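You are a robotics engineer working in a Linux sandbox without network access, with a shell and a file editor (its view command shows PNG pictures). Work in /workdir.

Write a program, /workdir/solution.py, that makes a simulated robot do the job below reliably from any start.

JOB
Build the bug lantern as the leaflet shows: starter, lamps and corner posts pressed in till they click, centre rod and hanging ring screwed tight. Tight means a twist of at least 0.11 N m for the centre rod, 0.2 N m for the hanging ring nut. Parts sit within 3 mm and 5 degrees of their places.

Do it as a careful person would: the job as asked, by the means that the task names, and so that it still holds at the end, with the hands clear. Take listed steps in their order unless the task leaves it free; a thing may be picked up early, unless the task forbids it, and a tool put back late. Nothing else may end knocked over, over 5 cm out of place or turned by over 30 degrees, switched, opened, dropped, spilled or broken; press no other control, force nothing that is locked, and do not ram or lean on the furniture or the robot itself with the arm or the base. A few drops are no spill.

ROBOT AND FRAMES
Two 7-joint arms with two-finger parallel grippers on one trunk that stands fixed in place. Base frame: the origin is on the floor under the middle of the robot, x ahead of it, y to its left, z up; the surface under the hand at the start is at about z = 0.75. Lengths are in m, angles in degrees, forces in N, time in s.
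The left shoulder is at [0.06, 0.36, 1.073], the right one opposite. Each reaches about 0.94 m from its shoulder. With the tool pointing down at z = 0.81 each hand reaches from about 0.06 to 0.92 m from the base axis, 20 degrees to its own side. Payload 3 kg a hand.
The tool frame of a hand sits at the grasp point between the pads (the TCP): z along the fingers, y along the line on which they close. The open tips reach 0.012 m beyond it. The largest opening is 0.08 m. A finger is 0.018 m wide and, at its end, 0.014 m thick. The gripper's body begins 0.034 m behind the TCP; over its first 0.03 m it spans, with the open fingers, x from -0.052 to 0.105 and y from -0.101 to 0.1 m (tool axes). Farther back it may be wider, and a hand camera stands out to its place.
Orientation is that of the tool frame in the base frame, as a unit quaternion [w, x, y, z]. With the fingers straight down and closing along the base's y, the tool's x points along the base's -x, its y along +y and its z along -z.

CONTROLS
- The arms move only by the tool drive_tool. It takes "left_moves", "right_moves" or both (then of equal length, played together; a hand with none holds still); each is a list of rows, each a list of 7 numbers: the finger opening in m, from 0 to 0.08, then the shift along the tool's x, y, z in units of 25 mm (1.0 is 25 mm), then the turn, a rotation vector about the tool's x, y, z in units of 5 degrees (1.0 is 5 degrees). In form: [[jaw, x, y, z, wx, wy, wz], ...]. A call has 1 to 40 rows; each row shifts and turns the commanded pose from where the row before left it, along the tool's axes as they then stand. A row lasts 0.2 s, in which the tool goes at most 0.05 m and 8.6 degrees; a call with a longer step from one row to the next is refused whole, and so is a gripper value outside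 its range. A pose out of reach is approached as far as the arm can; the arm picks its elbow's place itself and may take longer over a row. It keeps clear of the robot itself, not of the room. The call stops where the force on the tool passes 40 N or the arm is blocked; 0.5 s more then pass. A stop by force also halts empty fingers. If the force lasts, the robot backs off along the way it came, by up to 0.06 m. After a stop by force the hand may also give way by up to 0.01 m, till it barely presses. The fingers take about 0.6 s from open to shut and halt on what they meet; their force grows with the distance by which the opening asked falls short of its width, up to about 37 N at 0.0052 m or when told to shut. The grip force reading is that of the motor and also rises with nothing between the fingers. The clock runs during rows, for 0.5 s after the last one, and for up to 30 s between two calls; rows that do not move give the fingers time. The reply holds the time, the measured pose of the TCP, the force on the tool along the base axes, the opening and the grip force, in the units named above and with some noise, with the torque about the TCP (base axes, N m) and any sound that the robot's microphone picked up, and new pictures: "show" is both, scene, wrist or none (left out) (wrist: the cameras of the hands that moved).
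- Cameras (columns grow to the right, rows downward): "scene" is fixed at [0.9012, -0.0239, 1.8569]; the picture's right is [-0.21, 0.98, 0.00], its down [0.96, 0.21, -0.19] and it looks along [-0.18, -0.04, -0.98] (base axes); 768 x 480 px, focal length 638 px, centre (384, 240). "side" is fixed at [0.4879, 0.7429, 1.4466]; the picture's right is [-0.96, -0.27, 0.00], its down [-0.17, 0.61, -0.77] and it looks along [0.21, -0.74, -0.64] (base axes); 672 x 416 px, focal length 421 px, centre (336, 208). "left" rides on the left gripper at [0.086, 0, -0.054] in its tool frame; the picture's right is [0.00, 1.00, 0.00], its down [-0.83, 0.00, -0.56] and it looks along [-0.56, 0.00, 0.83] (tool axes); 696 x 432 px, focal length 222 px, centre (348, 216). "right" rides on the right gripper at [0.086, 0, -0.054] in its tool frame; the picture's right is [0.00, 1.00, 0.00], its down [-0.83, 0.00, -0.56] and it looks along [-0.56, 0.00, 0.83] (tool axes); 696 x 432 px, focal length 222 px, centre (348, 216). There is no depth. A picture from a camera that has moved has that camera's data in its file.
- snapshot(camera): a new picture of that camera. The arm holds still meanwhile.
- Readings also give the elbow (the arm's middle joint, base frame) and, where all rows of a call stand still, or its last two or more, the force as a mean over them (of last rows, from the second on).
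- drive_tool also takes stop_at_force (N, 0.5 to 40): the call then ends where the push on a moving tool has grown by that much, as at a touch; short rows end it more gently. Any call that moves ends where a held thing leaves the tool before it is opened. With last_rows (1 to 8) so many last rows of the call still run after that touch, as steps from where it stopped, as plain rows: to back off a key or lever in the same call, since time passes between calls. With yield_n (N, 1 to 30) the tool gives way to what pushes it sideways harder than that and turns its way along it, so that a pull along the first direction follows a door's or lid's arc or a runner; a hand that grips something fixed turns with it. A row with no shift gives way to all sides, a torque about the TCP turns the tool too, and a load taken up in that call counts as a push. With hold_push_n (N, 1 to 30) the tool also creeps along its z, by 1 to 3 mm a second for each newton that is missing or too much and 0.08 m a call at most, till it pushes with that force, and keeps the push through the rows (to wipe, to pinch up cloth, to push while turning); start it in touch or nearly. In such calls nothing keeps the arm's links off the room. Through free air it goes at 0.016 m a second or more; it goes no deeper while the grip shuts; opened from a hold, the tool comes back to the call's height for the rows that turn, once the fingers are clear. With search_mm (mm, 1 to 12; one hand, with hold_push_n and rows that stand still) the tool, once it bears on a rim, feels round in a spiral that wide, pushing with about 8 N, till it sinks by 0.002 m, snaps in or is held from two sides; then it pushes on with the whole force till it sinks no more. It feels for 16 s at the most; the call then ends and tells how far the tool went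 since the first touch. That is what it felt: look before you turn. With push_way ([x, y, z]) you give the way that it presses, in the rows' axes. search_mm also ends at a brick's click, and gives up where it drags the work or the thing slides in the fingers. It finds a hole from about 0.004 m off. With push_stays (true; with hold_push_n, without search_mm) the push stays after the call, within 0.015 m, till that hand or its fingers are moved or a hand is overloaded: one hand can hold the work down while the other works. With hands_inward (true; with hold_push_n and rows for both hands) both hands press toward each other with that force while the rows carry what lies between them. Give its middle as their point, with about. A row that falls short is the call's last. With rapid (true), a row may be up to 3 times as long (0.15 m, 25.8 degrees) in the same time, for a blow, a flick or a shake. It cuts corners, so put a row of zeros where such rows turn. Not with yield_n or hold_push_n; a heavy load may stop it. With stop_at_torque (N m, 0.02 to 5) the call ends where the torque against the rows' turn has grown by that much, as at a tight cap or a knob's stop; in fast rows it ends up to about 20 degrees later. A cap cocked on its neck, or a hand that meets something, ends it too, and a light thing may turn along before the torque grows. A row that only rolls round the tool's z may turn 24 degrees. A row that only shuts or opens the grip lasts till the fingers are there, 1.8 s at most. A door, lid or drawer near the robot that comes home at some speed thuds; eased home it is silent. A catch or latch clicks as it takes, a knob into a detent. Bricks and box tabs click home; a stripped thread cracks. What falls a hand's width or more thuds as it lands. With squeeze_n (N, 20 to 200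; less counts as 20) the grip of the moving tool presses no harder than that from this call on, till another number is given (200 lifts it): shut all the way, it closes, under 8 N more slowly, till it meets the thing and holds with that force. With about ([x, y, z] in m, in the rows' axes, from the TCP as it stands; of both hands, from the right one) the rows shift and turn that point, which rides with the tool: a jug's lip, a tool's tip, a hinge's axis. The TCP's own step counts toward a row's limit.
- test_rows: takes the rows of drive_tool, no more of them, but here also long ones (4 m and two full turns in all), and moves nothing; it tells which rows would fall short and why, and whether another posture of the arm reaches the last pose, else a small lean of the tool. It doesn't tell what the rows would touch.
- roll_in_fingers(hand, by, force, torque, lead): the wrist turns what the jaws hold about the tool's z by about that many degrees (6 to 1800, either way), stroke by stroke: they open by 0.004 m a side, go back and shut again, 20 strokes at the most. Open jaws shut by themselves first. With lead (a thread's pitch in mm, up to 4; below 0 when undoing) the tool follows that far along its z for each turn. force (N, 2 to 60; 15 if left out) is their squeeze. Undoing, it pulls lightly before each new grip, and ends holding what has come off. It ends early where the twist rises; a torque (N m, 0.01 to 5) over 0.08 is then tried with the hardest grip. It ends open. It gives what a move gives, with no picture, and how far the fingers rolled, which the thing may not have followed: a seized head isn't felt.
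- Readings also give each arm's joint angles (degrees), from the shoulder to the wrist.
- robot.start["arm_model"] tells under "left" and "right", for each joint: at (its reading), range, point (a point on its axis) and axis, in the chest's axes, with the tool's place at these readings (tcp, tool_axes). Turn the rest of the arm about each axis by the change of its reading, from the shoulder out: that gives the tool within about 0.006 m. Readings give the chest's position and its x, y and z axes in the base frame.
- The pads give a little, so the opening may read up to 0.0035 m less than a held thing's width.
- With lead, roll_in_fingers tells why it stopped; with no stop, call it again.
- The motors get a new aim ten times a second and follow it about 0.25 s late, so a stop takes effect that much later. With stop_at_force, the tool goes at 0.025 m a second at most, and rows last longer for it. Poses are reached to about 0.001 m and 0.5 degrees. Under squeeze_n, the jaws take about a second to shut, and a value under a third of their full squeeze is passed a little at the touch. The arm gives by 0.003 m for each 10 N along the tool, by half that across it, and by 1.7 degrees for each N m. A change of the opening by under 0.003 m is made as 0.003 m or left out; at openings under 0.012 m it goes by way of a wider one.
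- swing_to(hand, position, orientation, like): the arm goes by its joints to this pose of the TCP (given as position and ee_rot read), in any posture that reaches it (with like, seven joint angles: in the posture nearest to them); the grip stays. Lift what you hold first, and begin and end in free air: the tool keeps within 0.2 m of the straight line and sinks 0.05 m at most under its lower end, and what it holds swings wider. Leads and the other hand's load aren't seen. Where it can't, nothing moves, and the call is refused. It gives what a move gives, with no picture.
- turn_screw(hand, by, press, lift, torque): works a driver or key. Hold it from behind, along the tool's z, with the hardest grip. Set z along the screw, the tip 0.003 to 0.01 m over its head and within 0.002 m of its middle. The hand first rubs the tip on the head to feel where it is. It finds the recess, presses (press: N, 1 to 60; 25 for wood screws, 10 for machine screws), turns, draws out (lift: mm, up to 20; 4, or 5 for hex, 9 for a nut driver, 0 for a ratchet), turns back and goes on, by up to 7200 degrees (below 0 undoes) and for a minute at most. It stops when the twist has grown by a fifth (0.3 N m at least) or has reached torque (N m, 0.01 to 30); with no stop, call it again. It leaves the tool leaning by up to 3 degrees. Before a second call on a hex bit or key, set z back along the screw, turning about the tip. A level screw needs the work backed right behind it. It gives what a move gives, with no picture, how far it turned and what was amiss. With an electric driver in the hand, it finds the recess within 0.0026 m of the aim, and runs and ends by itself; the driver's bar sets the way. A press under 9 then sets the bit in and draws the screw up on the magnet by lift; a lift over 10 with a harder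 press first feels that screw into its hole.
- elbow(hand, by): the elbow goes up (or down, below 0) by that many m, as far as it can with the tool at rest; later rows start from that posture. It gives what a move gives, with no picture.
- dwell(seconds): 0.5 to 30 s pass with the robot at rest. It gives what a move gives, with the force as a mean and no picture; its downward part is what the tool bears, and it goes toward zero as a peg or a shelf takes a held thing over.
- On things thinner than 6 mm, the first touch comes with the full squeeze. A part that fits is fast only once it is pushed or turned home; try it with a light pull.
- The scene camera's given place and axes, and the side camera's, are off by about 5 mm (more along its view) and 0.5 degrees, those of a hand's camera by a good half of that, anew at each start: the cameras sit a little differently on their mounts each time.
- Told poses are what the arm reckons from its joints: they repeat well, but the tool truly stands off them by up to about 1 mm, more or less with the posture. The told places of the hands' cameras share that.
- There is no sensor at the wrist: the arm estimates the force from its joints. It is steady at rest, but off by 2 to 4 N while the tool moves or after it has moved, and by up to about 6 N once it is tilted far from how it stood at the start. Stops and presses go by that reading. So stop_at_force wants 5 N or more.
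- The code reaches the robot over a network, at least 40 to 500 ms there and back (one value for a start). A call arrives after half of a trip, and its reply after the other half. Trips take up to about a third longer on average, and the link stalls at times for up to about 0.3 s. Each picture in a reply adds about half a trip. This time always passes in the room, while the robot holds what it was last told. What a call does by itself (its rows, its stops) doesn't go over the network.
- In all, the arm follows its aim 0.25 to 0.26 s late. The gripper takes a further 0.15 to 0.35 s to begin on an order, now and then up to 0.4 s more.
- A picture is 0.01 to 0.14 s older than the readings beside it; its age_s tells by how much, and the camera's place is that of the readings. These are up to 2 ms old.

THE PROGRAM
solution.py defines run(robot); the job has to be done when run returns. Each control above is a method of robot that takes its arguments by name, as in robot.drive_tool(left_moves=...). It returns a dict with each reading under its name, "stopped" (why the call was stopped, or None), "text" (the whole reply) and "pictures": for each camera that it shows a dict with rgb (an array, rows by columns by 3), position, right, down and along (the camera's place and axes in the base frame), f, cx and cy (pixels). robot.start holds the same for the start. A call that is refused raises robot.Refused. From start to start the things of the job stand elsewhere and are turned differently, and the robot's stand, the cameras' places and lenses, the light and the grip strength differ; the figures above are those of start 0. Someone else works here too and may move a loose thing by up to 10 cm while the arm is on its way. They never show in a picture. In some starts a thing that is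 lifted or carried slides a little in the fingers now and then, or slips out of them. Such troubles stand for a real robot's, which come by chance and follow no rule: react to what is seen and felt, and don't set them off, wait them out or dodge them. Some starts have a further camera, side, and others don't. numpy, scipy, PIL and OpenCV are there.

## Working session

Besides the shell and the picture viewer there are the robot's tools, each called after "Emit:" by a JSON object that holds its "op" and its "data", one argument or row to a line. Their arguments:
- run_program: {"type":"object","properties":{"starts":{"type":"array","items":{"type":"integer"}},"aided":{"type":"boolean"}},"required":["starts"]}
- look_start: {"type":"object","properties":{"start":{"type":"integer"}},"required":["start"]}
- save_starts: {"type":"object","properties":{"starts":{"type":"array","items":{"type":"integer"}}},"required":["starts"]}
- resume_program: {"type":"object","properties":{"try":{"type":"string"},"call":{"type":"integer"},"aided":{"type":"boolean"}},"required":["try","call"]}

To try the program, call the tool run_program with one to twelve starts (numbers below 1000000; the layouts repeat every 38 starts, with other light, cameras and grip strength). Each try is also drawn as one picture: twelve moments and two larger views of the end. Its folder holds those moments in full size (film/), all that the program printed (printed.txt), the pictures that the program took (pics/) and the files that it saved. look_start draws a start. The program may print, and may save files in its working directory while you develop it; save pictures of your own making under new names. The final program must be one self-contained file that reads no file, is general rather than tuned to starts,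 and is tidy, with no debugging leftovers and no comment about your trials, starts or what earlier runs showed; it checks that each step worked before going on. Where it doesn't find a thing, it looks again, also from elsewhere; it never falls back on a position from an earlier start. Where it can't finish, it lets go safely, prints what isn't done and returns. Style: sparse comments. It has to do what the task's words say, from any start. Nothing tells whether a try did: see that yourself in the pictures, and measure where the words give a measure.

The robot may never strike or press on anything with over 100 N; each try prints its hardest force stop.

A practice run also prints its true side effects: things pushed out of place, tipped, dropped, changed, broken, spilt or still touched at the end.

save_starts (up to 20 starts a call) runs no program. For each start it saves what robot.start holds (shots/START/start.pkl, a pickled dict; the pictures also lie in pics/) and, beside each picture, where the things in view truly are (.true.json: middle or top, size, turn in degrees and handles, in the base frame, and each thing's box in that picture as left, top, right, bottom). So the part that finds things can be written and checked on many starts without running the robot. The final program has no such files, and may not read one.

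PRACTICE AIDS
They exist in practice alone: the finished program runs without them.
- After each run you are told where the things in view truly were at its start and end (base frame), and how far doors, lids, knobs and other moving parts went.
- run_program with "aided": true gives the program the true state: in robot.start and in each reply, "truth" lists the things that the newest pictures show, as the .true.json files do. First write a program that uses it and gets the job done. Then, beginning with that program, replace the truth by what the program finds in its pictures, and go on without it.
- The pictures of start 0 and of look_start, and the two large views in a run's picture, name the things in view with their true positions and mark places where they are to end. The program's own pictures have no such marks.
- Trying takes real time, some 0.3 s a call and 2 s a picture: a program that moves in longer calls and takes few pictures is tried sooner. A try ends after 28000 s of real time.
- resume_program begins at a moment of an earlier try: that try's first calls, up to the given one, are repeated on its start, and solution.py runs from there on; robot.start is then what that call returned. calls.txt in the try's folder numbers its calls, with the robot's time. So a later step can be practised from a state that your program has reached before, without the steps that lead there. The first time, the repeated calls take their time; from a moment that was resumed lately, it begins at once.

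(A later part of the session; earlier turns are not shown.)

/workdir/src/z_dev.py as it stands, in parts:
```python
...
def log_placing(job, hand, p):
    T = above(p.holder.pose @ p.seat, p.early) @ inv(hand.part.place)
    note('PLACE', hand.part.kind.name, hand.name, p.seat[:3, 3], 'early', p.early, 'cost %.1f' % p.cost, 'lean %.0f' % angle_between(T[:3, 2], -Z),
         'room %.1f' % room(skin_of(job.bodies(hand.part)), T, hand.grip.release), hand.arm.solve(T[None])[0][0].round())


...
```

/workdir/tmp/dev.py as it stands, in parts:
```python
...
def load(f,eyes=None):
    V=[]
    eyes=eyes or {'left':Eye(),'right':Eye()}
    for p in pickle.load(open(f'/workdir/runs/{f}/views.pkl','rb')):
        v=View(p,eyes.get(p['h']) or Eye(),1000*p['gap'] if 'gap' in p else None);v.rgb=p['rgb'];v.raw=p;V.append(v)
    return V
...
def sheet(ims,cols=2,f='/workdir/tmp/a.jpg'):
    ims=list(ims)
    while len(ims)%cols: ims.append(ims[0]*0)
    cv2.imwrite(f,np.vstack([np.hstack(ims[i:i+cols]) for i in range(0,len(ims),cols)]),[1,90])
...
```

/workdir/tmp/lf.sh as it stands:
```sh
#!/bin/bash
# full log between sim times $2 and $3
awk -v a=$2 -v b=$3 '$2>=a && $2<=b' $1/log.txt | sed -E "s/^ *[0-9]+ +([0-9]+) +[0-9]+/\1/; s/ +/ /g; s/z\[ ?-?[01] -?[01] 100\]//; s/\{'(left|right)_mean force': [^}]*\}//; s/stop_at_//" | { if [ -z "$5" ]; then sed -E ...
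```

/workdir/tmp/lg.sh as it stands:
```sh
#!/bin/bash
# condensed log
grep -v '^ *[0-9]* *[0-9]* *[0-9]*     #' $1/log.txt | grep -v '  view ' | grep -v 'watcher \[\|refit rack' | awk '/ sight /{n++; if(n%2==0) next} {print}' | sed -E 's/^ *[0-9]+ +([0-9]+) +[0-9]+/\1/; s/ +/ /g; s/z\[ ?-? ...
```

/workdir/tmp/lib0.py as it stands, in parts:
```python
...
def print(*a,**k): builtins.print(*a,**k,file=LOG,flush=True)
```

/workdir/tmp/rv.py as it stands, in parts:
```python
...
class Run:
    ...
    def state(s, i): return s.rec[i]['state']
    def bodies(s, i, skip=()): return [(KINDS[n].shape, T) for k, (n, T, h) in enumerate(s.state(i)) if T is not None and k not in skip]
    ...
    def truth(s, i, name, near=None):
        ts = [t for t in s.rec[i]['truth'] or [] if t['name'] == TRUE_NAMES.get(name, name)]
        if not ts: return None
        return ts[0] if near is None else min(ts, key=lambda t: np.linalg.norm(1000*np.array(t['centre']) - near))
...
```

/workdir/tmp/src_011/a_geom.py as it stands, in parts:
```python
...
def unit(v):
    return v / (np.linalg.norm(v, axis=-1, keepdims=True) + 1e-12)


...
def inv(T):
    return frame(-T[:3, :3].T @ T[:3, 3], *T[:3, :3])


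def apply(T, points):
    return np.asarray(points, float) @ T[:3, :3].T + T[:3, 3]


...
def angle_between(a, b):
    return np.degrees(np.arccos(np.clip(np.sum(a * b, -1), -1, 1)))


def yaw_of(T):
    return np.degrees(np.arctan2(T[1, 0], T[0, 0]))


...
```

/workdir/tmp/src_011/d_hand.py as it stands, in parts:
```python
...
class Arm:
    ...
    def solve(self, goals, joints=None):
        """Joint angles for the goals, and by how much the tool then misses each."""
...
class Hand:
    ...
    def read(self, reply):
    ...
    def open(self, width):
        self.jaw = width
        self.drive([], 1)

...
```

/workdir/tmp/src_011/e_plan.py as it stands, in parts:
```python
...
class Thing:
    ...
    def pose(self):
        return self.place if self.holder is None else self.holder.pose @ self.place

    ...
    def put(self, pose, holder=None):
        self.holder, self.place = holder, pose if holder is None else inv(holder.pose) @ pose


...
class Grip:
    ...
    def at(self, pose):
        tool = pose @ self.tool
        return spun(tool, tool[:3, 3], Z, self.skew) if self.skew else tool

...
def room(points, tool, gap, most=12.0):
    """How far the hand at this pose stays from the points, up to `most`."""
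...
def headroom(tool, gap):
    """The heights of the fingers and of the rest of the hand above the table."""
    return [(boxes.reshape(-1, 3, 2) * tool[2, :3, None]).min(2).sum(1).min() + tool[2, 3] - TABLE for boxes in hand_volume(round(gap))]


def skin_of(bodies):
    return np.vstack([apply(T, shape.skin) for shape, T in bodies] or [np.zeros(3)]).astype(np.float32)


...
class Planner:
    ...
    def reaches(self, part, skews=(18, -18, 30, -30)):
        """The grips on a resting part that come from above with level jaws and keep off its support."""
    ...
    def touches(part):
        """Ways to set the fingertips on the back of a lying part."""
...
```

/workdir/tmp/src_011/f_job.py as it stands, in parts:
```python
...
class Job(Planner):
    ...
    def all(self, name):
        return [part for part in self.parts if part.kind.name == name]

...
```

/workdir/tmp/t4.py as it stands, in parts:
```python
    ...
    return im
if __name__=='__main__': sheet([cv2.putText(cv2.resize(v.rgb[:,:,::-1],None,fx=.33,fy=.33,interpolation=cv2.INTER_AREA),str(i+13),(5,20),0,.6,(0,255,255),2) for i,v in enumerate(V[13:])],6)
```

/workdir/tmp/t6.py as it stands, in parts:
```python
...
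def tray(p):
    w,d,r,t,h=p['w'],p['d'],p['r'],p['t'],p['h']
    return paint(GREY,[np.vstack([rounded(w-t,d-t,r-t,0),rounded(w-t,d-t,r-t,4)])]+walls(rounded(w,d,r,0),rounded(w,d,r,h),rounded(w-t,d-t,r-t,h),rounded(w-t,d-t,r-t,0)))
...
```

```bash
cd /workdir; tmp/lg.sh runs/011_start40 190 | awk '$1>=385 && $1<=560' | grep -v 'sight\|line up' | cut -c1-190; echo;  tmp/lg.sh runs/011_start66 190 | awk '$1>=385 && $1<=482' | grep -v 'sight\|line up'; grep -h 'seek leaflet' runs/011_start{40,66}/log.txt; cat tmp/t42.py
```

```text
386 showing starter 1.49 ERR [ 1.4 -0.9 -2.6] tilt 0.2/0 yaw 24.1/55.0
386 DONE starter
386 PICK lamp right spot(0,12,w32) at [-5.6 0. 11.8] along [97. -0. 26.] x [ 26. 0. -97.] skew 0 drag None cost 57.0 lean 13 [ -8. 78. 5. 39. 7. 56. -60.]
414 refit lamp 1.08 [ 869.2 -433.5 758.8] z[66 75 -3] yaw -132.1 ERR [ 2.1 -0.3 -1. ] tilt 92.0/92 yaw -132.1/48.0
422 LAY lamp [ 600.1 -348.9 763.8] z[99 14 -3] yaw -171.7
446 PICK lamp right spot(0,91,w27) at [-9.8 -0. 90.7] along [ 80. 0. -60.] x [-60. 0. -80.] skew 0 drag None cost 28.2 lean 39 [ 4. 67. -1. 55. -2. 97. -5.]
452 refit lamp 0.76 [ 598.8 -349.8 763.7] z[99 13 -4] yaw -172.2 ERR [ 1.8 -1.8 -0.1] tilt 92.0/92 yaw -172.2/8.0
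452 seek lamp 0.90 [ 598.1 -349.7 757.7] z[99 14 -3] yaw -149.3 ERR [ 1.1 -1.4 -5.6] tilt 91.5/92 yaw -149.3/8.0
452 refit lamp 0.76 [ 598.7 -349.8 763.6] z[99 13 -4] yaw -172.1 ERR [ 1.7 -1.8 -0.2] tilt 92.0/92 yaw -172.1/8.0
462 LAY lamp [ 688. -317.3 754. ]  yaw 60.0
504 PICK lamp right spot(0,91,w27) at [ 0. 0. 91.] along [ 0. 0. -100.] x [-100. 0. 0.] skew 0 drag None cost 4.4 lean 0 [ 4. 32. 0. 109. 0. 39. -56.]
509 refit lamp 0.93 [ 689.6 -317.9 753.9]  yaw 60.5 ERR [3.6 3.1 0.4] tilt 0.0/0 yaw 60.5/-120.0
516 PLACE lamp right [-34. 0. 30.] early 0 cost 3.1 lean 0 room 3.8 [ 37. 48. -0. 77. -0. 56. -47.]
517 SETBACK: the right hand stopped in row 4 (right hand): the held thing left the tool; the commanded pose is now the measured one
528 seek lamp 1.16 [ 689.2 -321.6 754. ]  yaw -121.8 ERR [ 2.1 -1.5 0.5] tilt 0.2/0 yaw -121.8/-121.0
528 refit lamp 1.16 [ 689. -321.5 754. ]  yaw -122.0 ERR [ 2. -1.5 0.5] tilt 0.0/0 yaw -122.0/-121.0
528 PICK lamp right spot(0,91,w27) at [ 0. 0. 91.] along [ 0. -0. -100.] x [100. 0. -0.] skew 0 drag None cost 4.3 lean 0 [ 4. 32. 0. 109. 0. 39. -55.]
536 refit lamp 1.00 [ 688.7 -321.4 753.8]  yaw -121.3 ERR [ 1.8 -1.4 0.3] tilt 0.0/0 yaw -121.3/-121.0
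542 PLACE lamp right [-34. 0. 30.] early 0 cost 3.0 lean 0 room 4.1 [ 37. 48. -0. 77. -0. 56. -47.]
548 refit base 1.02 [651. 46.8 747.5]  yaw -95.8 ERR [ 1. -1.2 -3.5] tilt 0.2/0 yaw -95.8/-96.0
552 lowered 4.6
556 pressed 1
558 showing lamp 1.25 ERR [ 1.4 -1.2 -3.1] tilt 0.2/0 yaw -95.8/-95.0
558 DONE lamp
558 SETBACK: there is no way to take the lamp

386 lowered 1.4
389 pressed 1
392 showing starter 1.43 ERR [-0.1 -0.2 -0.7] tilt 0.1/0 yaw -61.4/33.0
392 DONE starter
392 PICK lamp right spot(0,88,w12.5) at [ 0. 0. 88.] along [ 0. 80. -60.] x [ 0. 60. 80.] skew 0 drag None cost 31.8 lean 53 [ 11. 81. -30. 41. -25. 24. -108.]
400 refit lamp 1.33 [ 956.9 -405.2 750.1]  yaw -126.5 ERR [-0.2 -0.1 0.6] tilt 0.1/0 yaw -126.5/54.0
407 LAY lamp [ 705.5 -414.3 754. ]  yaw 140.0
448 PICK lamp right spot(0,91,w27) at [ 0. 0. 91.] along [ -0. -0. -100.] x [100. -0. 0.] skew 0 drag None cost 5.5 lean 0 [ -5. 34. 0. 105. -0. 41. 35.]
455 refit lamp 1.13 [ 704.6 -417.9 753.9]  yaw 140.4 ERR [ 0.7 -0.9 0.4] tilt 0.1/0 yaw 140.4/-40.0
461 PLACE lamp right [-34. 0. 30.] early 0 cost 4.3 lean 0 room 3.5 [27. 54. 0. 65. 0. 61. 28.]
468 refit base 0.94 [709.8 -10. 749.2]  yaw 178.6 ERR [-0.1 -0. -1.8] tilt 0.1/0 yaw 178.6/179.0
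473 lowered 2.4
478 pressed 1
480 showing lamp 1.38 ERR [-0.1 0.1 -1.3] tilt 0.1/0 yaw 178.6/-2.0
480 DONE lamp
480 SETBACK: there is no way to take the lamp
  262    28   39   seek leaflet 1.28 [914.2 127.4 754. ] z[  1   0 100] yaw -7.8 
  281    31   45   seek leaflet 1.17 [924.2  48.2 754.1] z[  1   0 100] yaw -6.0 
exec(open('/workdir/tmp/dev.py').read())
np.set_printoptions(precision=0)
R={**pickle.load(open('/workdir/tmp/ringsA.pkl','rb'))[0],**pickle.load(open('/workdir/tmp/ringsB.pkl','rb'))[0]}
for n in map(int,sys.argv[1:]):
    d=pickle.load(open(f'/workdir/shots/{n}/start.pkl','rb'));Rb=type('R',(),{'start':d});W=true_world(n)
    H=[Hand(Rb,'left'),Hand(Rb,'right')]
    th=[Thing(KINDS['base'],W['bug lantern base'][0]),Thing(KINDS['rack'],W['rack'][0]),Thing(KINDS['tray'],W['tray'][0]),Thing(KINDS['leaflet']),Thing(KINDS['roof'],W['lantern roof'][0]),Thing(KINDS['hanging ring'],R[n])]
    P=Planner(H,th);L=[Thing(KINDS['lamp']) for _ in range(2)]
    for part,T in zip(L,W['violet lamp']): part.put(P.grounded(part,T,100))
    for part in L:
        P.things=th+L;T=part.pose
        if abs(T[2,2])>.5 or P.picks(H[1],part): continue
        m=apply(part.pose,[0,0,61])-H[1].arm.points[0]
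        for tag in('both','alone'):
            t=time.time();w=P.drags(H[1],part);g=min(w,key=lambda g:g.cost,default=None);tt=P.ranked(H[1],P.touches(part),part)
            print(n,tag,'r %.0f'%np.linalg.norm(m[:2]),'off %.0f'%angle_between(unit(m[:2]),T[:2,2]),'touch',len(tt),tt and (round(tt[0].cost),tt[0].tool[:3,3]),len(w),g and (g.drag,round(g.cost)),'%.1fs'%(time.time()-t),flush=True)
            if w: break
            P.things=th+[part]
```

```bash
cd /workdir/tmp; cat > t54.py <<'E'
exec(open('rv.py').read())
np.set_printoptions(precision=0)
def job_at(run,t):
    R=Run(run); i=max(k for k,r in enumerate(R.rec) if r['t']<=t)
    n=int(run.split('start')[1])%38
    d=pickle.load(open(f'/workdir/shots/{n}/start.pkl','rb'))
    J=Job(type('R',(),{'start':d,'Refused':Exception}))
    for th,(name,T,h) in zip(J.things,R.state(i)):
        th.place,th.holder=T,None
    for th,(name,T,h) in zip(J.things,R.state(i)):
        if h in('base','rack','tray'): th.put(T,getattr(J,h))
    return R,i,J
if __name__=='__main__':
  for run,t in (('011_start40',559),('011_start66',481)):
    R,i,J=job_at(run,t); h=J.hands[1]
    print(run,h.arm.points[0],J.tray.pose[:3,3],yaw_of(J.tray.pose))
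    for p in J.all('lamp')+J.all('hanging ring')+J.all('starter'):
        print(p.kind.name,p.holder and p.holder.kind.name,p.pose[:3,3],100*p.pose[:3,2],100*p.pose[:3,0],'in tray',apply(inv(J.tray.pose),apply(p.pose,p.kind.shape.middle)), [ (t['centre'],t['yaw'],t['tilt']) for k in range(8) for t in [R.truth(k,p.kind.name,apply(p.pose,p.kind.shape.middle))] if t][:1])
    p=[p for p in J.all('lamp') if p.holder is None][0]
    m=apply(p.pose,[0,0,61])-h.arm.points[0]
    print('r',np.linalg.norm(m[:2]),'off',angle_between(unit(m[:2]),p.pose[:2,2]))
    G=J.touches(p);tools=np.array([g.at(p.pose) for g in G]);q,miss=h.arm.solve(tools)
    pts=skin_of(J.bodies())
    for g,T,ms in zip(G,tools,miss):
        if ms<8: print(T[:3,3],100*T[:3,2],'miss %.1f'%ms,np.round(headroom(T,g.opening),1),'room %.1f'%room(pts,T,g.opening))
    G=J.reaches(p);tools=np.array([g.at(p.pose) for g in G]);q,miss=h.arm.solve(tools)
    for k in np.argsort(miss)[:8]:
        g,T=G[k],tools[k];print('grip',g.spot.z,g.skew,T[:3,3],100*T[:3,2],'miss %.1f'%miss[k],np.round(headroom(T,g.opening),1),'room %.1f'%room(pts,T,g.opening))
E
OMP_NUM_THREADS=1 python3 t54.py
```

```text
011_start40 [  60. -360. 1073.] [ 704. -245.  750.] -0.1749912440131102
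lamp None [ 899. -241.  760.] [35. 94. -3.] [  -1.   -3. -100.] in tray [214.  54.   8.] [([0.916, -0.192, 0.758], 70.0, 92)]
lamp base [654.  81. 777.] [ -0.   0. 100.] [-10. -99.   0.] in tray [-51. 326.  80.] [([0.916, -0.192, 0.758], 70.0, 92)]
hanging ring None [ 630. -308.  766.] [29. 96.  0.] [   0.    0. -100.] in tray [-68. -41.  16.] []
starter base [603.  52. 777.] [ -0.   0. 100.] [91. 41. -0.] in tray [-102.  297.   45.] [([0.612, -0.365, 0.771], 0.0, 0)]
r 878.4806027525067 off 57.93996967480662
[ 919. -184.  781.] [ 47. -18. -87.] miss 7.5 [17. 40.] room -9.7
[ 916. -183.  781.] [ 47. -18. -87.] miss 4.5 [17. 40.] room -9.0
[ 920. -184.  781.] [ 66. -25. -71.] miss 0.0 [17. 22.] room -8.8
[ 916. -183.  781.] [ 66. -25. -71.] miss 0.0 [17. 22.] room -8.8
[ 912. -181.  781.] [ 66. -25. -71.] miss 0.0 [17. 22.] room -8.9
[ 918. -184.  781.] [ 74. -28. -62.] miss 0.0 [17. 13.] room -8.4
[ 915. -182.  781.] [ 74. -28. -62.] miss 0.0 [17. 13.] room -8.7
[ 911. -181.  781.] [ 74. -28. -62.] miss 0.0 [17. 13.] room -5.8
grip 61 -30 [ 921. -184.  766.] [ 53.  43. -73.] miss 0.0 [  2. -31.] room -14.5
grip 61 -30 [ 921. -184.  770.] [ 53.  43. -73.] miss 0.0 [  6. -27.] room -14.5
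grip 61 -18 [ 921. -184.  765.] [ 53.  66. -53.] miss 0.0 [ 2. -9.] room -9.7
grip 61 -30 [ 921. -184.  765.] [ 65.  54. -53.] miss 0.0 [  2. -60.] room -3.1
grip 61 -18 [ 921. -184.  769.] [ 53.  66. -53.] miss 0.0 [  6. -56.] room 0.3
grip 61 -18 [ 921. -184.  769.] [ 53.  66. -53.] miss 0.0 [ 6. -5.] room -10.1
grip 61 -30 [ 921. -184.  769.] [ 65.  54. -53.] miss 0.0 [  6. -56.] room -3.4
grip 76 -30 [ 926. -170.  769.] [ 65.  54. -53.] miss 0.0 [  6. -56.] room -0.2
011_start66 [  60. -360. 1073.] [ 758. -294.  750.] 1.0265690586859901
lamp None [ 921. -341.  760.] [  6. 100.  -3.] [  -0.   -3. -100.] in tray [167.   2.   7.] [([0.925, -0.29, 0.758], 87.0, 92)]
lamp base [744. -11. 779.] [  0.  -0. 100.] [-100.    3.    0.] in tray [ -8. 284.  81.] [([0.925, -0.29, 0.758], 87.0, 92)]
hanging ring None [ 786. -350.  766.] [99. 12.  0.] [   0.    0. -100.] in tray [ 51. -54.  15.] []
starter base [711.  38. 779.] [  0.  -0. 100.] [ 48. -88.  -0.] in tray [-40. 333.  46.] [([0.669, -0.418, 0.771], 0.0, 0)]
r 868.7900822110377 off 81.26099141212033
[ 928. -281.  781.] [ 50.  -3. -87.] miss 0.0 [17. 40.] room 4.2
[ 924. -281.  781.] [ 50.  -3. -87.] miss 0.0 [17. 40.] room 2.3
[ 920. -280.  781.] [ 50.  -3. -87.] miss 0.0 [17. 40.] room 2.0
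[ 924. -281.  781.] [ 71.  -4. -71.] miss 0.0 [17. 22.] room 4.6
[ 920. -280.  781.] [ 71.  -4. -71.] miss 0.0 [17. 22.] room 2.5
[ 916. -280.  781.] [ 71.  -4. -71.] miss 0.0 [17. 22.] room 1.7
[ 923. -280.  781.] [ 79.  -5. -62.] miss 0.0 [17. 13.] room 4.3
[ 919. -280.  781.] [ 79.  -5. -62.] miss 0.0 [17. 13.] room 2.8
[ 915. -280.  781.] [ 79.  -5. -62.] miss 0.0 [17. 13.] room 1.6
grip 61 -30 [ 925. -281.  769.] [ 47.  71. -53.] miss 4.1 [ 6. -5.] room -13.6
grip 61 -30 [ 925. -281.  769.] [ 47.  71. -53.] miss 4.2 [  6. -56.] room -9.7
grip 76 -30 [ 926. -266.  769.] [ 47.  71. -53.] miss 4.7 [ 6. -5.] room -12.7
grip 76 -30 [ 926. -266.  769.] [ 47.  71. -53.] miss 4.8 [  6. -56.] room -9.3
grip 61 -30 [ 925. -281.  765.] [ 47.  71. -53.] miss 5.2 [ 2. -9.] room -15.4
grip 61 -30 [ 925. -281.  765.] [ 47.  71. -53.] miss 5.3 [  2. -60.] room -9.7
grip 76 -30 [ 926. -266.  765.] [ 47.  71. -53.] miss 5.8 [ 2. -9.] room -16.1
grip 76 -30 [ 926. -266.  765.] [ 47.  71. -53.] miss 6.0 [  2. -60.] room -9.3
```

```bash
cd /workdir/tmp; cat > t55.py <<'E'
__name__='x';exec(open('t54.py').read())
def top(J,f,extra=[]):
    im=np.full((700,700,3),255,np.uint8)
    for k,(s,T) in enumerate(J.bodies()+extra):
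        P=apply(T,s.skin)
        for x,y,z in P[np.argsort(P[:,2])]:
            c=int(np.clip((z-750)*4,0,255))
            cv2.circle(im,(int(700-(y+520)*1.25),int(700-(x-500)*1.25)),1,(255-c,60,c),-1)
    for r in (800,850,889): cv2.circle(im,(int(700-(-360+520)*1.25),int(700-(60-500)*1.25)),int(r*1.25),(0,160,0),1)
    return im
ims=[]
for run,t in (('011_start40',559),('011_start66',481)):
    R,i,J=job_at(run,t); ims.append(top(J,0))
sheet(ims,2)
E
OMP_NUM_THREADS=1 python3 t55.py
```

```text
(no output)
```

View /workdir/tmp/a.jpg

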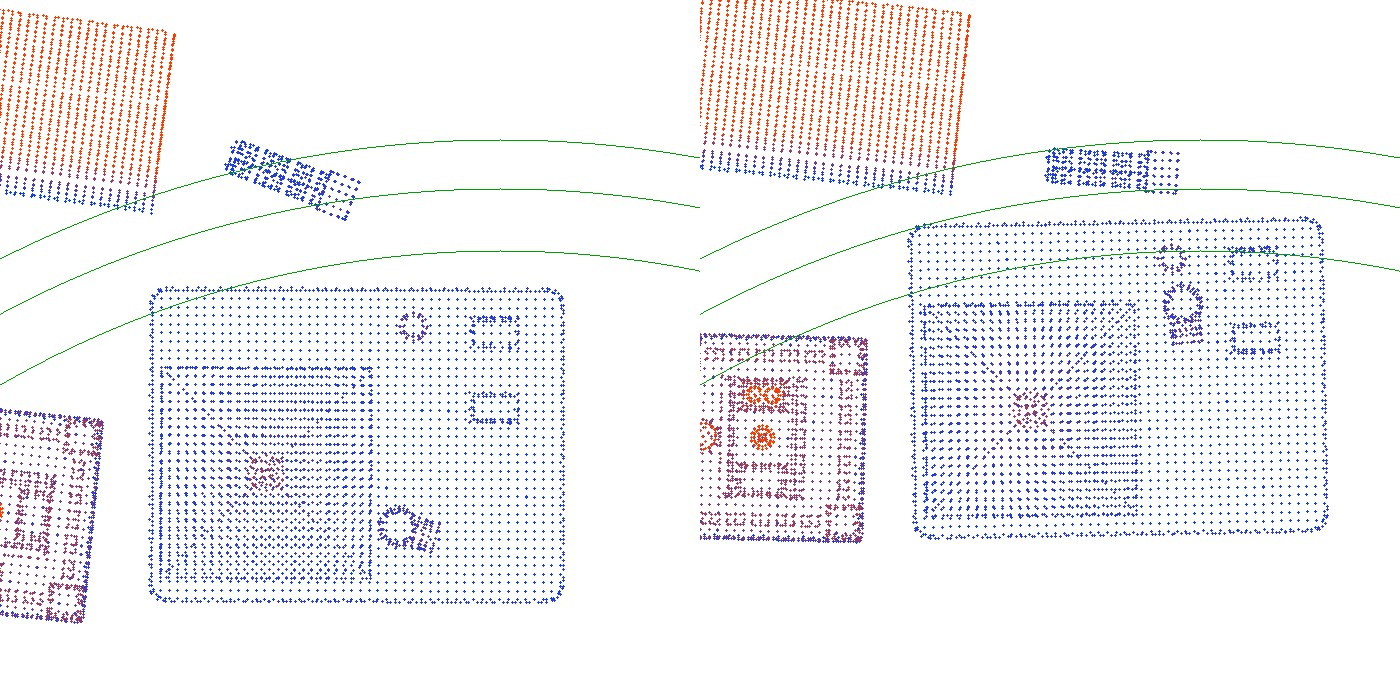

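```bash
cd /workdir; F='view\|watcher\|sight1\|test '; tmp/lf.sh runs/011_start40 509 520 230 | grep -v "$F" | head; echo; tmp/lf.sh runs/011_start53 485 530 200 | grep -v "$F" | head -24; echo;  tmp/lf.sh runs/011_start53 770 800 200 | grep -v "$F" | head -20; grep -B9 -A3 'left the tool' runs/010_start332/log.txt | grep -v "$F" | sed -E 's/^ *[0-9]+ +([0-9]+) +[0-9]+/\1/; s/ +/ /g; s/ q \[[^]]*\]//' | cut -c1-200 | head -16
```

```text
509 #233 r drive 13 [ 688.7 -317.1 899.3] F [-0.9, -1.7, 0.5] T [0.2, -0.11, 0.02] gap 79.9/0 
509 refit lamp 0.93 [ 689.6 -317.9 753.9]  yaw 60.5 ERR [3.6 3.1 0.4] tilt 0.0/0 yaw 60.5/-120.0
511 #236 r drive 1 [ 688.7 -317.1 899.6] F [-0.9, -1.7, 0.5] T [0.21, -0.11, 0.01] gap 38.6/0 
512 #237 r drive 1 [ 689.7 -318.4 889.9] F [-0.5, 0.4, -0.2] T [-0.18, -0.11, 0.13] gap 38.6/0 {'stops so far': '1, the hardest at 40 N'}
514 #238 r drive 1 {'force': 8} [ 689.4 -317.7 844.9] F [-1.3, -1.6, 0.8] T [0.28, -0.14, 0.08] gap 38.6/0 {'stops so far': '1, the hardest at 40 N'}
516 #239 r drive 1 [ 689.4 -317.7 844.9] F [-1.3, -1.6, 0.7] T [0.27, -0.12, 0.09] gap 25.9/49 
516 PLACE lamp right [-34. 0. 30.] early 0 cost 3.1 lean 0 room 3.8 [ 37. 48. -0. 77. -0. 56. -47.]
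517 #240 r drive 23 [ 689.6 -317.7 971.9] F [1.0, 0.7, -2.3] T [0.02, 0.0, 0.07] gap 0.0/33 stopped in row 4 (right hand): the held thing left the tool; the commanded pose is now the measured one {'stops so far': '1, the hardest a
517 SETBACK: the right hand stopped in row 4 (right hand): the held thing left the tool; the commanded pose is now the measured one
518 #241 l drive 2 [735.7 261.2 946.2] F [-2.6, -0.5, 0.6] T [-0.08, -0.38, 0.11] gap 79.9/0 

485 #222 r drive 39 [ 617.4 -231.6 870.6] F [0.6, -0.4, -1.6] T [0.2, 0.1, 0.11] gap 24.4/46 
485 sight0 0.45 [-1. -0.3 0.3 0.3 -0.4 -0.3] ERR [0.9 0.5 0.6] tilt 1.0/0 yaw 99.6/-80.0
485 sight2 0.52 [-5.7 1. 7.6 2.9 6.7 0.5] ERR [-0. 4.4 -0.9] tilt 6.3/0 yaw 97.1/-80.0
486 #224 r drive 1 [ 616.3 -229.6 855.9] F [-1.0, -0.6, -1.1] T [0.15, -0.13, 0.01] gap 24.4/46 
488 #225 r drive 1 {'force': 6} [ 618.3 -229.2 844.6] F [-0.6, 1.7, 0.2] T [-0.07, 0.0, 0.03] gap 24.4/46 stopped in row 1 (right hand): the force on the tool changed by as much as was asked; the comm
489 #226 r drive 1 [ 618.2 -229.2 844.6] F [-0.6, 1.5, 0.0] T [-0.07, 0.0, 0.03] gap 33.4/0 
490 #227 r drive 1 [ 618.2 -229.2 844.6] F [-0.6, 1.6, 0.0] T [-0.09, 0.0, 0.05] gap 39.4/0 
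492 #228 r drive 4 [ 617.9 -229.5 904.9] F [-1.7, 1.1, -0.3] T [0.06, -0.1, 0.04] gap 39.4/0 
492 PICK lamp right spot(0,91,w27) at [ 0. 0. 91.] along [ 0. 0. -100.] x [-100. 0. 0.] skew 0 drag None cost 5.4 lean 0 [ 14. 24. -0. 122. -0. 34. -86.]
497 #229 r drive 13 [ 615.9 -218.5 899.7] F [-0.6, 0.7, -0.8] T [-0.14, -0.18, 0.01] gap 79.3/0 
497 refit lamp 0.94 [ 618.5 -218.9 754. ]  yaw 99.5 ERR [1.4 1.1 0.5] tilt 0.1/0 yaw 99.5/-80.0
499 #232 r drive 1 [ 615.9 -218.5 899.8] F [-0.7, 0.7, -0.9] T [-0.16, -0.17, -0.01] gap 39.4/0 
500 #233 r drive 1 [ 618.4 -219.5 889.8] F [1.2, 0.4, 1.4] T [-0.02, 0.01, 0.0] gap 39.4/0 
503 #234 r drive 1 {'force': 8} [ 618.5 -218.9 844.7] F [0.7, 0.6, -0.5] T [-0.15, -0.02, -0.04] gap 39.4/0 
504 #235 r drive 1 [ 618.4 -218.9 844.7] F [0.7, 0.5, -0.3] T [-0.11, -0.01, -0.02] gap 26.0/46 
504 PLACE lamp right [-34. 0. 30.] early 0 cost 4.3 lean 0 room 3.4 [ 40. 58. 0. 59. 0. 63. -43.]
506 JUMP violet lamp [ 503. -255. 736.] -2.0 130 nearest before [ 617. -220. 807.]
506 #236 r drive 22 [ 619.2 -218.3 973.8] F [0.2, -1.1, -0.2] T [0.15, -0.05, 0.02] gap 0.0/32 stopped in row 4 (right hand): the held thing left the tool; the commanded pose is now the measured one 
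506 SETBACK: the right hand stopped in row 4 (right hand): the held thing left the tool; the commanded pose is now the measured one
507 JUMP violet lamp [ -8604. -9877. -59991.] -53.0 80 nearest before [ 503. -255. 736.]
507 #237 l drive 2 [463.7 235.9 948.8] F [-1.8, -1.2, 0.1] T [0.27, -0.2, 0.14] gap 79.6/0 
508 #238 r drive 2 [ 619.2 -218.3 973.8] F [0.3, -1.2, -0.6] T [0.03, -0.01, 0.07] gap 0.0/32 
509 #239 r drive 1 [ 619.2 -218.3 973.9] F [0.3, -1.1, -0.5] T [0.02, 0.0, 0.07] gap 30.0/0 
514 #240 r drive 22 [ 579.4 -288.2 989.4] F [0.3, -0.1, 0.3] T [0.0, 0.02, 0.11] gap 80.0/0 

770 #309 r drive 4 [ 867.5 -278.6 828.9] F [0.4, -1.0, -0.6] T [0.06, -0.15, 0.05] gap 38.5/0 
770 PICK lamp right spot(0,76,w27) at [-9.2 -0. 75.7] along [ 80. 0. -60.] x [-60. 0. -80.] skew 0 drag None cost 28.4 lean 39 [ 11. 65. -8. 79. -4. -2. -165.]
774 #310 r drive 5 [ 868.8 -278.3 821.4] F [0.2, 1.0, -1.1] T [-0.12, -0.08, 0.0] gap 80.0/0 
774 refit lamp 1.10 [ 945.3 -280.6 760. ] z[-100 2 -3] yaw -1.2 ERR [ 0.8 -0.4 0.2] tilt 92.0/92 yaw -1.2/179.0
777 #313 r drive 1 [ 868.9 -278.3 821.7] F [0.3, 1.1, -1.0] T [-0.11, -0.06, -0.01] gap 38.5/0 
778 #314 r drive 1 [ 869.1 -278.8 812.9] F [0.3, 0.3, 1.5] T [-0.17, -0.03, -0.06] gap 38.5/0 
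780 #315 r drive 2 {'force': 8} [ 869.2 -279.1 765.3] F [0.6, 0.1, -0.6] T [0.02, 0.07, 0.03] gap 38.5/0 
781 #316 r drive 1 [ 869.2 -279.2 765.4] F [0.7, -0.1, -0.9] T [0.02, 0.04, 0.02] gap 24.4/46 
782 #317 r drive 3 [ 869.8 -279. 795.5] F [1.6, -0.5, 0.5] T [-0.1, 0.16, 0.0] gap 24.4/46 
782 sight0 0.65 [-2.3 0.1 2.2 0.3 1.1 -0.4] ERR [ 1.5 -0.6 -3. ] tilt 93.0/92 yaw -5.4/176.0
782 LAY lamp [ 919.5 -270. 759.8] z[-52 -85 -3] yaw 58.8
795 JUMP violet lamp [ 855. -237. 764.] -178.0 84 nearest before [ 892. -278. 760.]
795 #319 r drive 40 [ 869.2 -280.1 894.3] F [-0.6, -0.2, -0.2] T [-0.03, -0.01, -0.04] gap 0.0/31 stopped in row 4 (right hand): the held thing left the tool; the commanded pose is now the measured on
795 SETBACK: the right hand stopped in row 4 (right hand): the held thing left the tool; the commanded pose is now the measured one
796 #320 l drive 2 [ 499.3 552.4 1039.9] F [-1.4, -1.4, 0.3] T [0.21, -0.18, -0.13] gap 79.6/0 
797 #321 r drive 2 [ 869.4 -280.2 894.1] F [-0.4, 0.0, -0.3] T [-0.05, -0.01, -0.02] gap 0.0/32 
798 #322 r drive 1 [ 869.4 -280.2 894.1] F [-0.4, 0.0, -0.2] T [-0.03, -0.01, -0.02] gap 30.0/0 
573 PICK lamp right spot(0,92,w12.5) at [ 0. 0. 92.] along [ 0. 87. -50.] x [ 0. 50. 87.] skew 0 cost 70.3 lean 60 [ 15. 83. -39. 44. -29. 20. -97.]
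583 #238 r drive 25 [ 958. -403. 896.6] F [3.3, -0.1, 0.2] T [-0.24, 0.3, -0.41] gap 80.0/0 {'right_mean force': [2.43, 0.06, -0.78]}
583 refit lamp 1.37 [ 957.9 -404.6 749.8] z[ 0 0 100] yaw -125.9 ERR [1. 0.5 0.3] tilt 0.1/0 yaw -125.9/54.0
587 #241 r drive 1 [ 958. -403. 896.7] F [3.4, -0.1, 0.2] T [-0.23, 0.31, -0.39] gap 24.6/0 {'right_mean force': [3.32, -0.07, 0.22]}
589 #242 r drive 1 [ 958. -404.5 886.6] F [3.1, -1.4, -1.1] T [-0.27, -0.01, -0.09] gap 24.6/0 
592 #243 r drive 1 {'stop_at_force': 8} [ 958. -405.6 842.1] F [1.2, -0.4, -1.3] T [-0.48, -0.07, 0.0] gap 24.6/0 
594 #244 r drive 1 [ 958.1 -405.4 842.2] F [1.2, -0.3, -1.5] T [-0.49, -0.08, -0.01] gap 11.5/40 {'right_mean force': [1.19, -0.42, -1.4]}
596 #245 r drive 3 [ 958.1 -404.3 871.8] F [2.2, -1.0, -1.9] T [-0.36, -0.02, -0.17] gap 0.0/31 stopped in row 3 (right hand): the held thing left the tool; the commanded pose is now the measured one 
596 SETBACK: the right hand stopped in row 3 (right hand): the held thing left the tool; the commanded pose is now the measured one
598 #246 l drive 2 [591.4 193.7 949.5] F [1.0, -0.5, -1.0] T [0.02, 0.2, -0.11] gap 80.0/0 {'left_mean force': [1.01, -0.47, -0.99]}
599 #247 r drive 2 [ 958. -404.3 871.8] F [2.2, -1.0, -2.0] T [-0.38, -0.02, -0.16] gap 0.0/31 {'right_mean force': [2.12, -1.05, -2.0]}
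601 #248 r drive 1 [ 958. -404.3 871.8] F [2.2, -1.0, -2.2] T [-0.38, -0.04, -0.15] gap 30.0/0 {'right_mean force': [2.16, -1.06, -2.09]}
```

```bash
cd /workdir; for s in 77 68 42 51; do echo "== $s"; tmp/lg.sh runs/011_start$s 170 | awk '/DONE roof/{f=1} f' | grep -v 'sight\|line up\|TWIST\|HEIGHT\|base\|lowered\|tug' | sed -E 's/hanging ring/R/g; s/ skew 0 drag None//; s/ \[[^]]*\]$//' | head -24; done
```

```text
== 77
1256 DONE roof
1256 PICK R right spot(0,11,w24) at [-8.1 0. 11. ] along [ 87. -0. -50.] x [50. -0. 87.] cost 35.9 lean 30
1261 refit R 0.89 [ 803.2 -110.4 765.6] z[ 29 -96 0] yaw -13.7 
1261 SETBACK: the R lies otherwise than it seemed to
1263 PICK R right spot(0,23.4,w46.8) at [-7. 0. 23.4] along [97. 26. 0.] x [-26. 97. 0.] cost 61.5 lean 15
1268 refit R 0.98 [ 803.2 -110. 765.6] z[ 30 -95 0] yaw -11.2 
1276 LAY R [ 664. -269.3 766.1] z[-61 79 0] yaw -171.2
1302 PICK R right spot(0,11,w24) at [-4.2 0. 11. ] along [ 71. -0. -71.] x [-71. 0. -71.] cost 28.3 lean 45
1308 refit R 0.70 [ 664.6 -269.1 766. ] z[-62 78 0] yaw -29.3 
1308 seek R 1.00 [ 658.6 -259.4 754.6] z[ -5 -8 100] yaw 80.1 
1308 refit R 0.75 [ 657.3 -260.4 754. ]  yaw 82.1 
1308 SETBACK: the R had moved
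1313 PICK R right spot(0,45,w4.4) at [ 0. 0. 45.] along [ 0. 0. -100.] x [ 0. 100. -0.] cost 4.7 lean 0
1321 refit R 0.44 [ 656.9 -259.9 754.1]  yaw 81.4 
1321 seek R 1.06 [ 665.1 -267.1 763.8] z[-65 75 -13] yaw -58.7 
1321 refit R 0.90 [ 663.7 -266.2 765.7] z[-69 72 0] yaw -135.0 
1321 SETBACK: the R had moved
1325 PICK R right spot(0,11,w24) at [-4.2 0. 11. ] along [ 71. -0. -71.] x [-71. 0. -71.] cost 28.2 lean 45
1332 refit R 0.72 [ 664.7 -268.7 765.6] z[-62 78 0] yaw -84.5 
1332 seek R 1.23 [ 663.1 -267. 767.2] z[-61 75 -25] yaw -75.9 
1332 refit R 1.20 [ 663.7 -267.1 769.5] z[-62 74 -26] yaw -75.1 
1332 SETBACK: the R had moved
1335 PICK R right spot(0,11,w24) at [-0.2 0. 10.9] along [ 96. -12. 26.] x [ 26. -3. -97.] cost 51.7 lean 0
1339 refit R 1.13 [ 663.3 -267. 769. ] z[-62 74 -26] yaw -75.5 
== 68
1264 DONE roof
1264 PICK R right spot(0,11,w24) at [-4.2 -0. 11. ] along [ 71. 0. -71.] x [-71. -0. -71.] cost 28.8 lean 45
1272 refit R 0.92 [ 697. -210.4 765.8] z[-53 -85 0] yaw 81.1 
1282 LAY R [ 700.5 -172.5 766.1] z[ 74 -67 0] yaw -18.9
1302 PICK R right spot(0,11,w24) at [-4.2 -0. 11. ] along [ 71. 0. -71.] x [-71. -0. -71.] cost 28.2 lean 45
1305 refit R 0.94 [ 701.7 -170.2 766. ] z[ 74 -67 0] yaw -2.0 
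1314 LAY R [ 642.7 -165.1 766.6] z[ 14 -99 0] yaw 138.0
1336 PICK R right spot(0,11,w24) at [-4.2 0. 11. ] along [ 71. -0. -71.] x [-71. 0. -71.] cost 28.0 lean 45
1339 refit R 0.77 [ 642. -165.9 765.9] z[ 14 -99 0] yaw 88.0 
1339 seek R 1.01 [ 642. -167.8 763.3] z[ 14 -98 -14] yaw 81.7 
1339 refit R 0.97 [ 642.3 -167.2 767.9] z[ 12 -98 -14] yaw 80.5 
1339 SETBACK: the R lies otherwise than it seemed to
1344 PICK R right spot(0,11,w24) at [-7.2 0.3 10. ] along [ 71. -3. -71.] x [-71. 3. -71.] cost 30.6 lean 53
1346 refit R 0.90 [ 642.1 -166.9 767.8] z[ 14 -98 -14] yaw 81.7 
1355 LAY R [ 674.6 -153.6 768.3] z[-20 -97 -14] yaw 61.7
1380 PICK R right spot(0,11,w24) at [-4.2 0. 11. ] along [ 71. -0. -71.] x [-71. 0. -71.] cost 28.5 lean 45
1382 refit R 0.74 [ 673.3 -151.2 765.8] z[-18 -98 0] yaw 138.0 
1382 seek R 0.90 [ 670.2 -162.7 754.7] z[ 6 0 100] yaw 29.9 
1382 refit R 0.77 [ 671.2 -162.9 754. ]  yaw 33.6 
1382 SETBACK: the R had moved
1388 PICK R right spot(0,45,w4.4) at [ 0. 0. 45.] along [ 0. -0. -100.] x [ 0. 100. 0.] cost 4.6 lean 0
1393 refit R 0.43 [ 673.6 -163.7 754.2]  yaw 34.7 
1393 seek R 1.11 [ 673.9 -155.7 766.3] z[-21 -94 -26] yaw 60.0 
1393 refit R 1.05 [ 672.7 -154.2 769.6] z[-20 -95 -26] yaw 60.3 
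== 42
1104 DONE roof
1104 PICK R right spot(0,23.4,w46.8) at [-7. -0. 23.4] along [97. 26. -0.] x [ 26. -97. 0.] cost 60.5 lean 15
1112 refit R 0.97 [ 864. -210.3 766.2] z[-25 -97 0] yaw 48.6 
1121 LAY R [ 691.7 -324.5 766.1] z[ 72 -70 0] yaw 108.5
1144 PICK R right spot(0,11,w24) at [-4.2 0. 11. ] along [ 71. -0. -71.] x [-71. 0. -71.] cost 28.4 lean 45
1150 refit R 1.19 [ 692.4 -322.6 766. ] z[ 71 -71 0] yaw -64.4 
1158 LAY R [ 735.9 -272.2 758.7] z[36 14 92] yaw 19.9
1201 PICK R right spot(0,45,w4.4) at [ 0. 0. 45.] along [ -0. -0. -100.] x [ -0. -100. -0.] cost 4.7 lean 0
1207 refit R 0.58 [ 728.7 -272.3 754. ]  yaw 23.4 
1207 seek R 1.35 [ 730.6 -276.4 751.6] z[ -2 3 100] yaw 11.7 
1207 refit R 1.33 [ 730.8 -277.3 753.9]  yaw 11.8 
1207 SETBACK: the R had moved
1212 PICK R right spot(0,45,w4.4) at [ 0. -0. 45.] along [ -0. 0. -100.] x [ -0. -100. 0.] cost 4.6 lean 0
1216 refit R 1.32 [ 730.6 -277.2 753.8]  yaw 12.3 
1224 PLACE R right [ 0. 0. 186.] early 0 cost 3.6 lean 0 room 12.0
1249 showing R 1.09 
1249 DONE R
1249 PICK R left spot(0,45,w4.4) at [ 0. 0. 45.] along [ -0. 0. -100.] x [ -0. -100. 0.] cost 3.5 lean 0
1263 showing R 1.17 
1267 showing R 1.13 
1270 two sides
1384 STROKES 12 stopped in row 7 (left hand): the torque
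1421 FINISHED
== 51
1261 DONE roof
1261 PICK R right spot(0,11,w24) at [-4.2 0. 11. ] along [ 71. -0. -71.] x [-71. 0. -71.] cost 29.1 lean 45
1268 refit R 0.97 [ 653.5 -373.8 765.9] z[-19 98 0] yaw -115.5 
1275 bad grip 36.0 35.5
1286 seek R 1.09 [ 654.2 -373.1 762.5] z[-21 98 5] yaw 157.3 
1286 refit R 1.03 [ 653.5 -373.3 766. ] z[-21 98 0] yaw 159.5 
1286 SETBACK: the jaws missed the R
1291 PICK R right spot(0,11,w24) at [-7. 0. 11.] along [ 97. -0. -26.] x [-26. 0. -97.] cost 57.7 lean 15
1297 refit R 1.04 [ 653. -374.1 766. ] z[-21 98 0] yaw 162.3 
1306 LAY R [ 749.7 -310.2 766.1] z[-79 62 0] yaw -157.7
1330 PICK R right spot(0,11,w24) at [-4.2 -0. 11. ] along [ 71. 0. -71.] x [-71. -0. -71.] cost 28.4 lean 45
1334 refit R 1.09 [ 751.4 -309.8 766. ] z[-78 63 0] yaw -100.4 
1343 LAY R [ 725.6 -286.4 766.5] z[-78 63 0] yaw 79.7
1365 PICK R right spot(0,11,w24) at [-4.2 0. 11. ] along [ 71. -0. -71.] x [-71. 0. -71.] cost 28.2 lean 45
1367 refit R 1.07 [ 727.5 -286.9 766. ] z[-80 60 0] yaw -171.4 
1375 LAY R [ 722.1 -236.3 766.3] z[-12 -99 0] yaw -51.5
1406 PICK R right spot(0,11,w24) at [-4.2 -0. 11. ] along [ 71. 0. -71.] x [-71. -0. -71.] cost 28.0 lean 45
1408 refit R 1.05 [ 723.2 -236.4 766. ] z[-12 -99 0] yaw -90.7 
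1417 LAY R [ 724.1 -277.4 758.7] z[30 25 92] yaw 40.1
1461 PICK R right spot(0,45,w4.4) at [ 0. -0. 45.] along [ -0. 0. -100.] x [ -0. -100. 0.] cost 4.7 lean 0
1467 refit R 1.30 [ 722.2 -281.4 753.7]  yaw 57.2 
1467 SETBACK: the R had moved
1470 PICK R right spot(0,45,w4.4) at [-0. 0. 45.] along [ -0. 0. -100.] x [ -0. -100. 0.] cost 4.6 lean 0
1476 refit R 1.25 [ 722.3 -281.2 753.5]  yaw 59.5 
```

```bash
cd /workdir; grep -H JUMP runs/011_start*/log.txt | sed -E 's/runs.011_start//; s/.log.txt: *[0-9]+ +([0-9]+) +[0-9]+/ \1/; s/ +/ /g' | awk '$2>0' | grep -v 'post\|panel\|grid' | cut -c1-130 | head -40; for s in 45 53 59 68; do grep -h 'seek roof\|refit roof' runs/011_start$s/log.txt | sed -E 's/^ *[0-9]+ +([0-9]+) +[0-9]+/\1/; s/ +/ /g; s/z\[[^]]*\]//' | head -5 | cut -c1-110; echo; done
```

```text
45 647 JUMP lantern roof [ 709. -167. 772.] -179.0 0 nearest before [ 737. -153. 772.]
53 506 JUMP violet lamp [ 503. -255. 736.] -2.0 130 nearest before [ 617. -220. 807.]
53 507 JUMP violet lamp [ -8604. -9877. -59991.] -53.0 80 nearest before [ 503. -255. 736.]
53 795 JUMP violet lamp [ 855. -237. 764.] -178.0 84 nearest before [ 892. -278. 760.]
67 375 JUMP bug lantern base [687. 102. 774.] -106.0 0 nearest before [699. 106. 773.]
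67 541 JUMP lantern roof [ 721. -113. 772.] 2.0 0 nearest before [ 724. -102. 772.]
67 541 JUMP lamp starter [ 662. -308. 771.] 2.0 0 nearest before [ 662. -296. 771.]
67 674 JUMP bug lantern base [676. 99. 773.] -142.0 0 nearest before [687. 102. 774.]
76 312 JUMP bug lantern base [662. -7. 775.] -105.0 1 nearest before [659. 1. 773.]
30 seek roof 0.92 [ 738.2 -151.4 754.3]  yaw -88.3 ERR [1.3 1.7 0.3] tilt 0.6/0 yaw -88.3/-178.0
30 refit roof 0.72 [ 739. -151. 751.1]  yaw -88.3 ERR [ 2. 2. -2.9] tilt 0.1/0 yaw -88.3/-178.0
30 seek roof 0.91 [ 738.1 -151.4 754.4]  yaw 91.8 ERR [1.3 1.7 0.4] tilt 0.6/0 yaw 91.8/-178.0
30 refit roof 0.89 [ 738.1 -151.5 754.1]  yaw 91.8 ERR [1.1 1.6 0.1] tilt 0.0/0 yaw 91.8/-178.0
1112 refit roof 0.49 [ 749.9 -154.8 754. ]  yaw 90.2 ERR [40.9 12.2 -0. ] tilt 0.1/0 yaw 90.2/-179.0

31 seek roof 0.75 [ 677.7 -101.6 753.6]  yaw 90.0 ERR [ 0.7 -0.3 -0.4] tilt 0.8/0 yaw 90.0/0.0
31 seek roof 0.72 [ 677.5 -101.5 755.2]  yaw -0.2 ERR [ 0.8 -0.5 1.2] tilt 0.9/0 yaw -0.2/0.0
31 seek roof 0.84 [ 677.6 -101. 755.9]  yaw 90.0 ERR [ 1.1 -0.3 1.9] tilt 1.8/0 yaw 90.0/0.0
31 refit roof 0.77 [ 677.7 -100.9 755.8]  yaw 90.1 ERR [0.7 0.1 1.8] tilt 0.1/0 yaw 90.1/0.0
31 seek roof 0.68 [ 677.6 -101.6 754.8]  yaw 89.9 ERR [ 0.7 -0.6 0.8] tilt 0.5/0 yaw 89.9/0.0

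40 seek roof 0.85 [ 685.4 -152.2 753.3]  yaw 90.1 ERR [ 0.4 9.8 -0.7] tilt 0.1/0 yaw 90.1/0.0
40 refit roof 0.79 [ 685.6 -151.8 751.7]  yaw 90.1 ERR [ 0.6 10.2 -2.3] tilt 0.2/0 yaw 90.1/0.0
40 seek roof 0.90 [ 685.5 -162.4 753.9]  yaw -89.9 ERR [ 0.6 -0.4 -0.1] tilt 0.5/0 yaw -89.9/0.0
40 refit roof 0.91 [ 685.4 -162.3 754. ]  yaw -89.8 ERR [ 0.4 -0.3 -0. ] tilt 0.0/0 yaw -89.8/0.0
1631 refit roof 0.38 [ 670.6 -155.3 753.9]  yaw -89.7 ERR [-78.4 16.7 -0.1] tilt 0.0/0 yaw -89.7/0.0

32 seek roof 0.85 [ 676.9 -101.1 753.6]  yaw 4.5 ERR [-0.2 11.1 -0.4] tilt 0.7/0 yaw 4.5/5.0
32 refit roof 0.77 [ 677.7 -100.6 751.4]  yaw 4.6 ERR [ 0.6 11.4 -2.6] tilt 0.1/0 yaw 4.6/5.0
32 seek roof 0.82 [ 676.9 -101.1 753.7]  yaw -85.5 ERR [-0.1 11.1 -0.3] tilt 0.6/0 yaw -85.5/5.0
32 seek roof 0.85 [ 676.9 -101.1 753.6]  yaw 4.5 ERR [-0.2 11.1 -0.4] tilt 0.5/0 yaw 4.5/5.0
32 refit roof 0.83 [ 676.9 -101.3 753.7]  yaw 4.5 ERR [-0.1 10.8 -0.3] tilt 0.1/0 yaw 4.5/5.0
```

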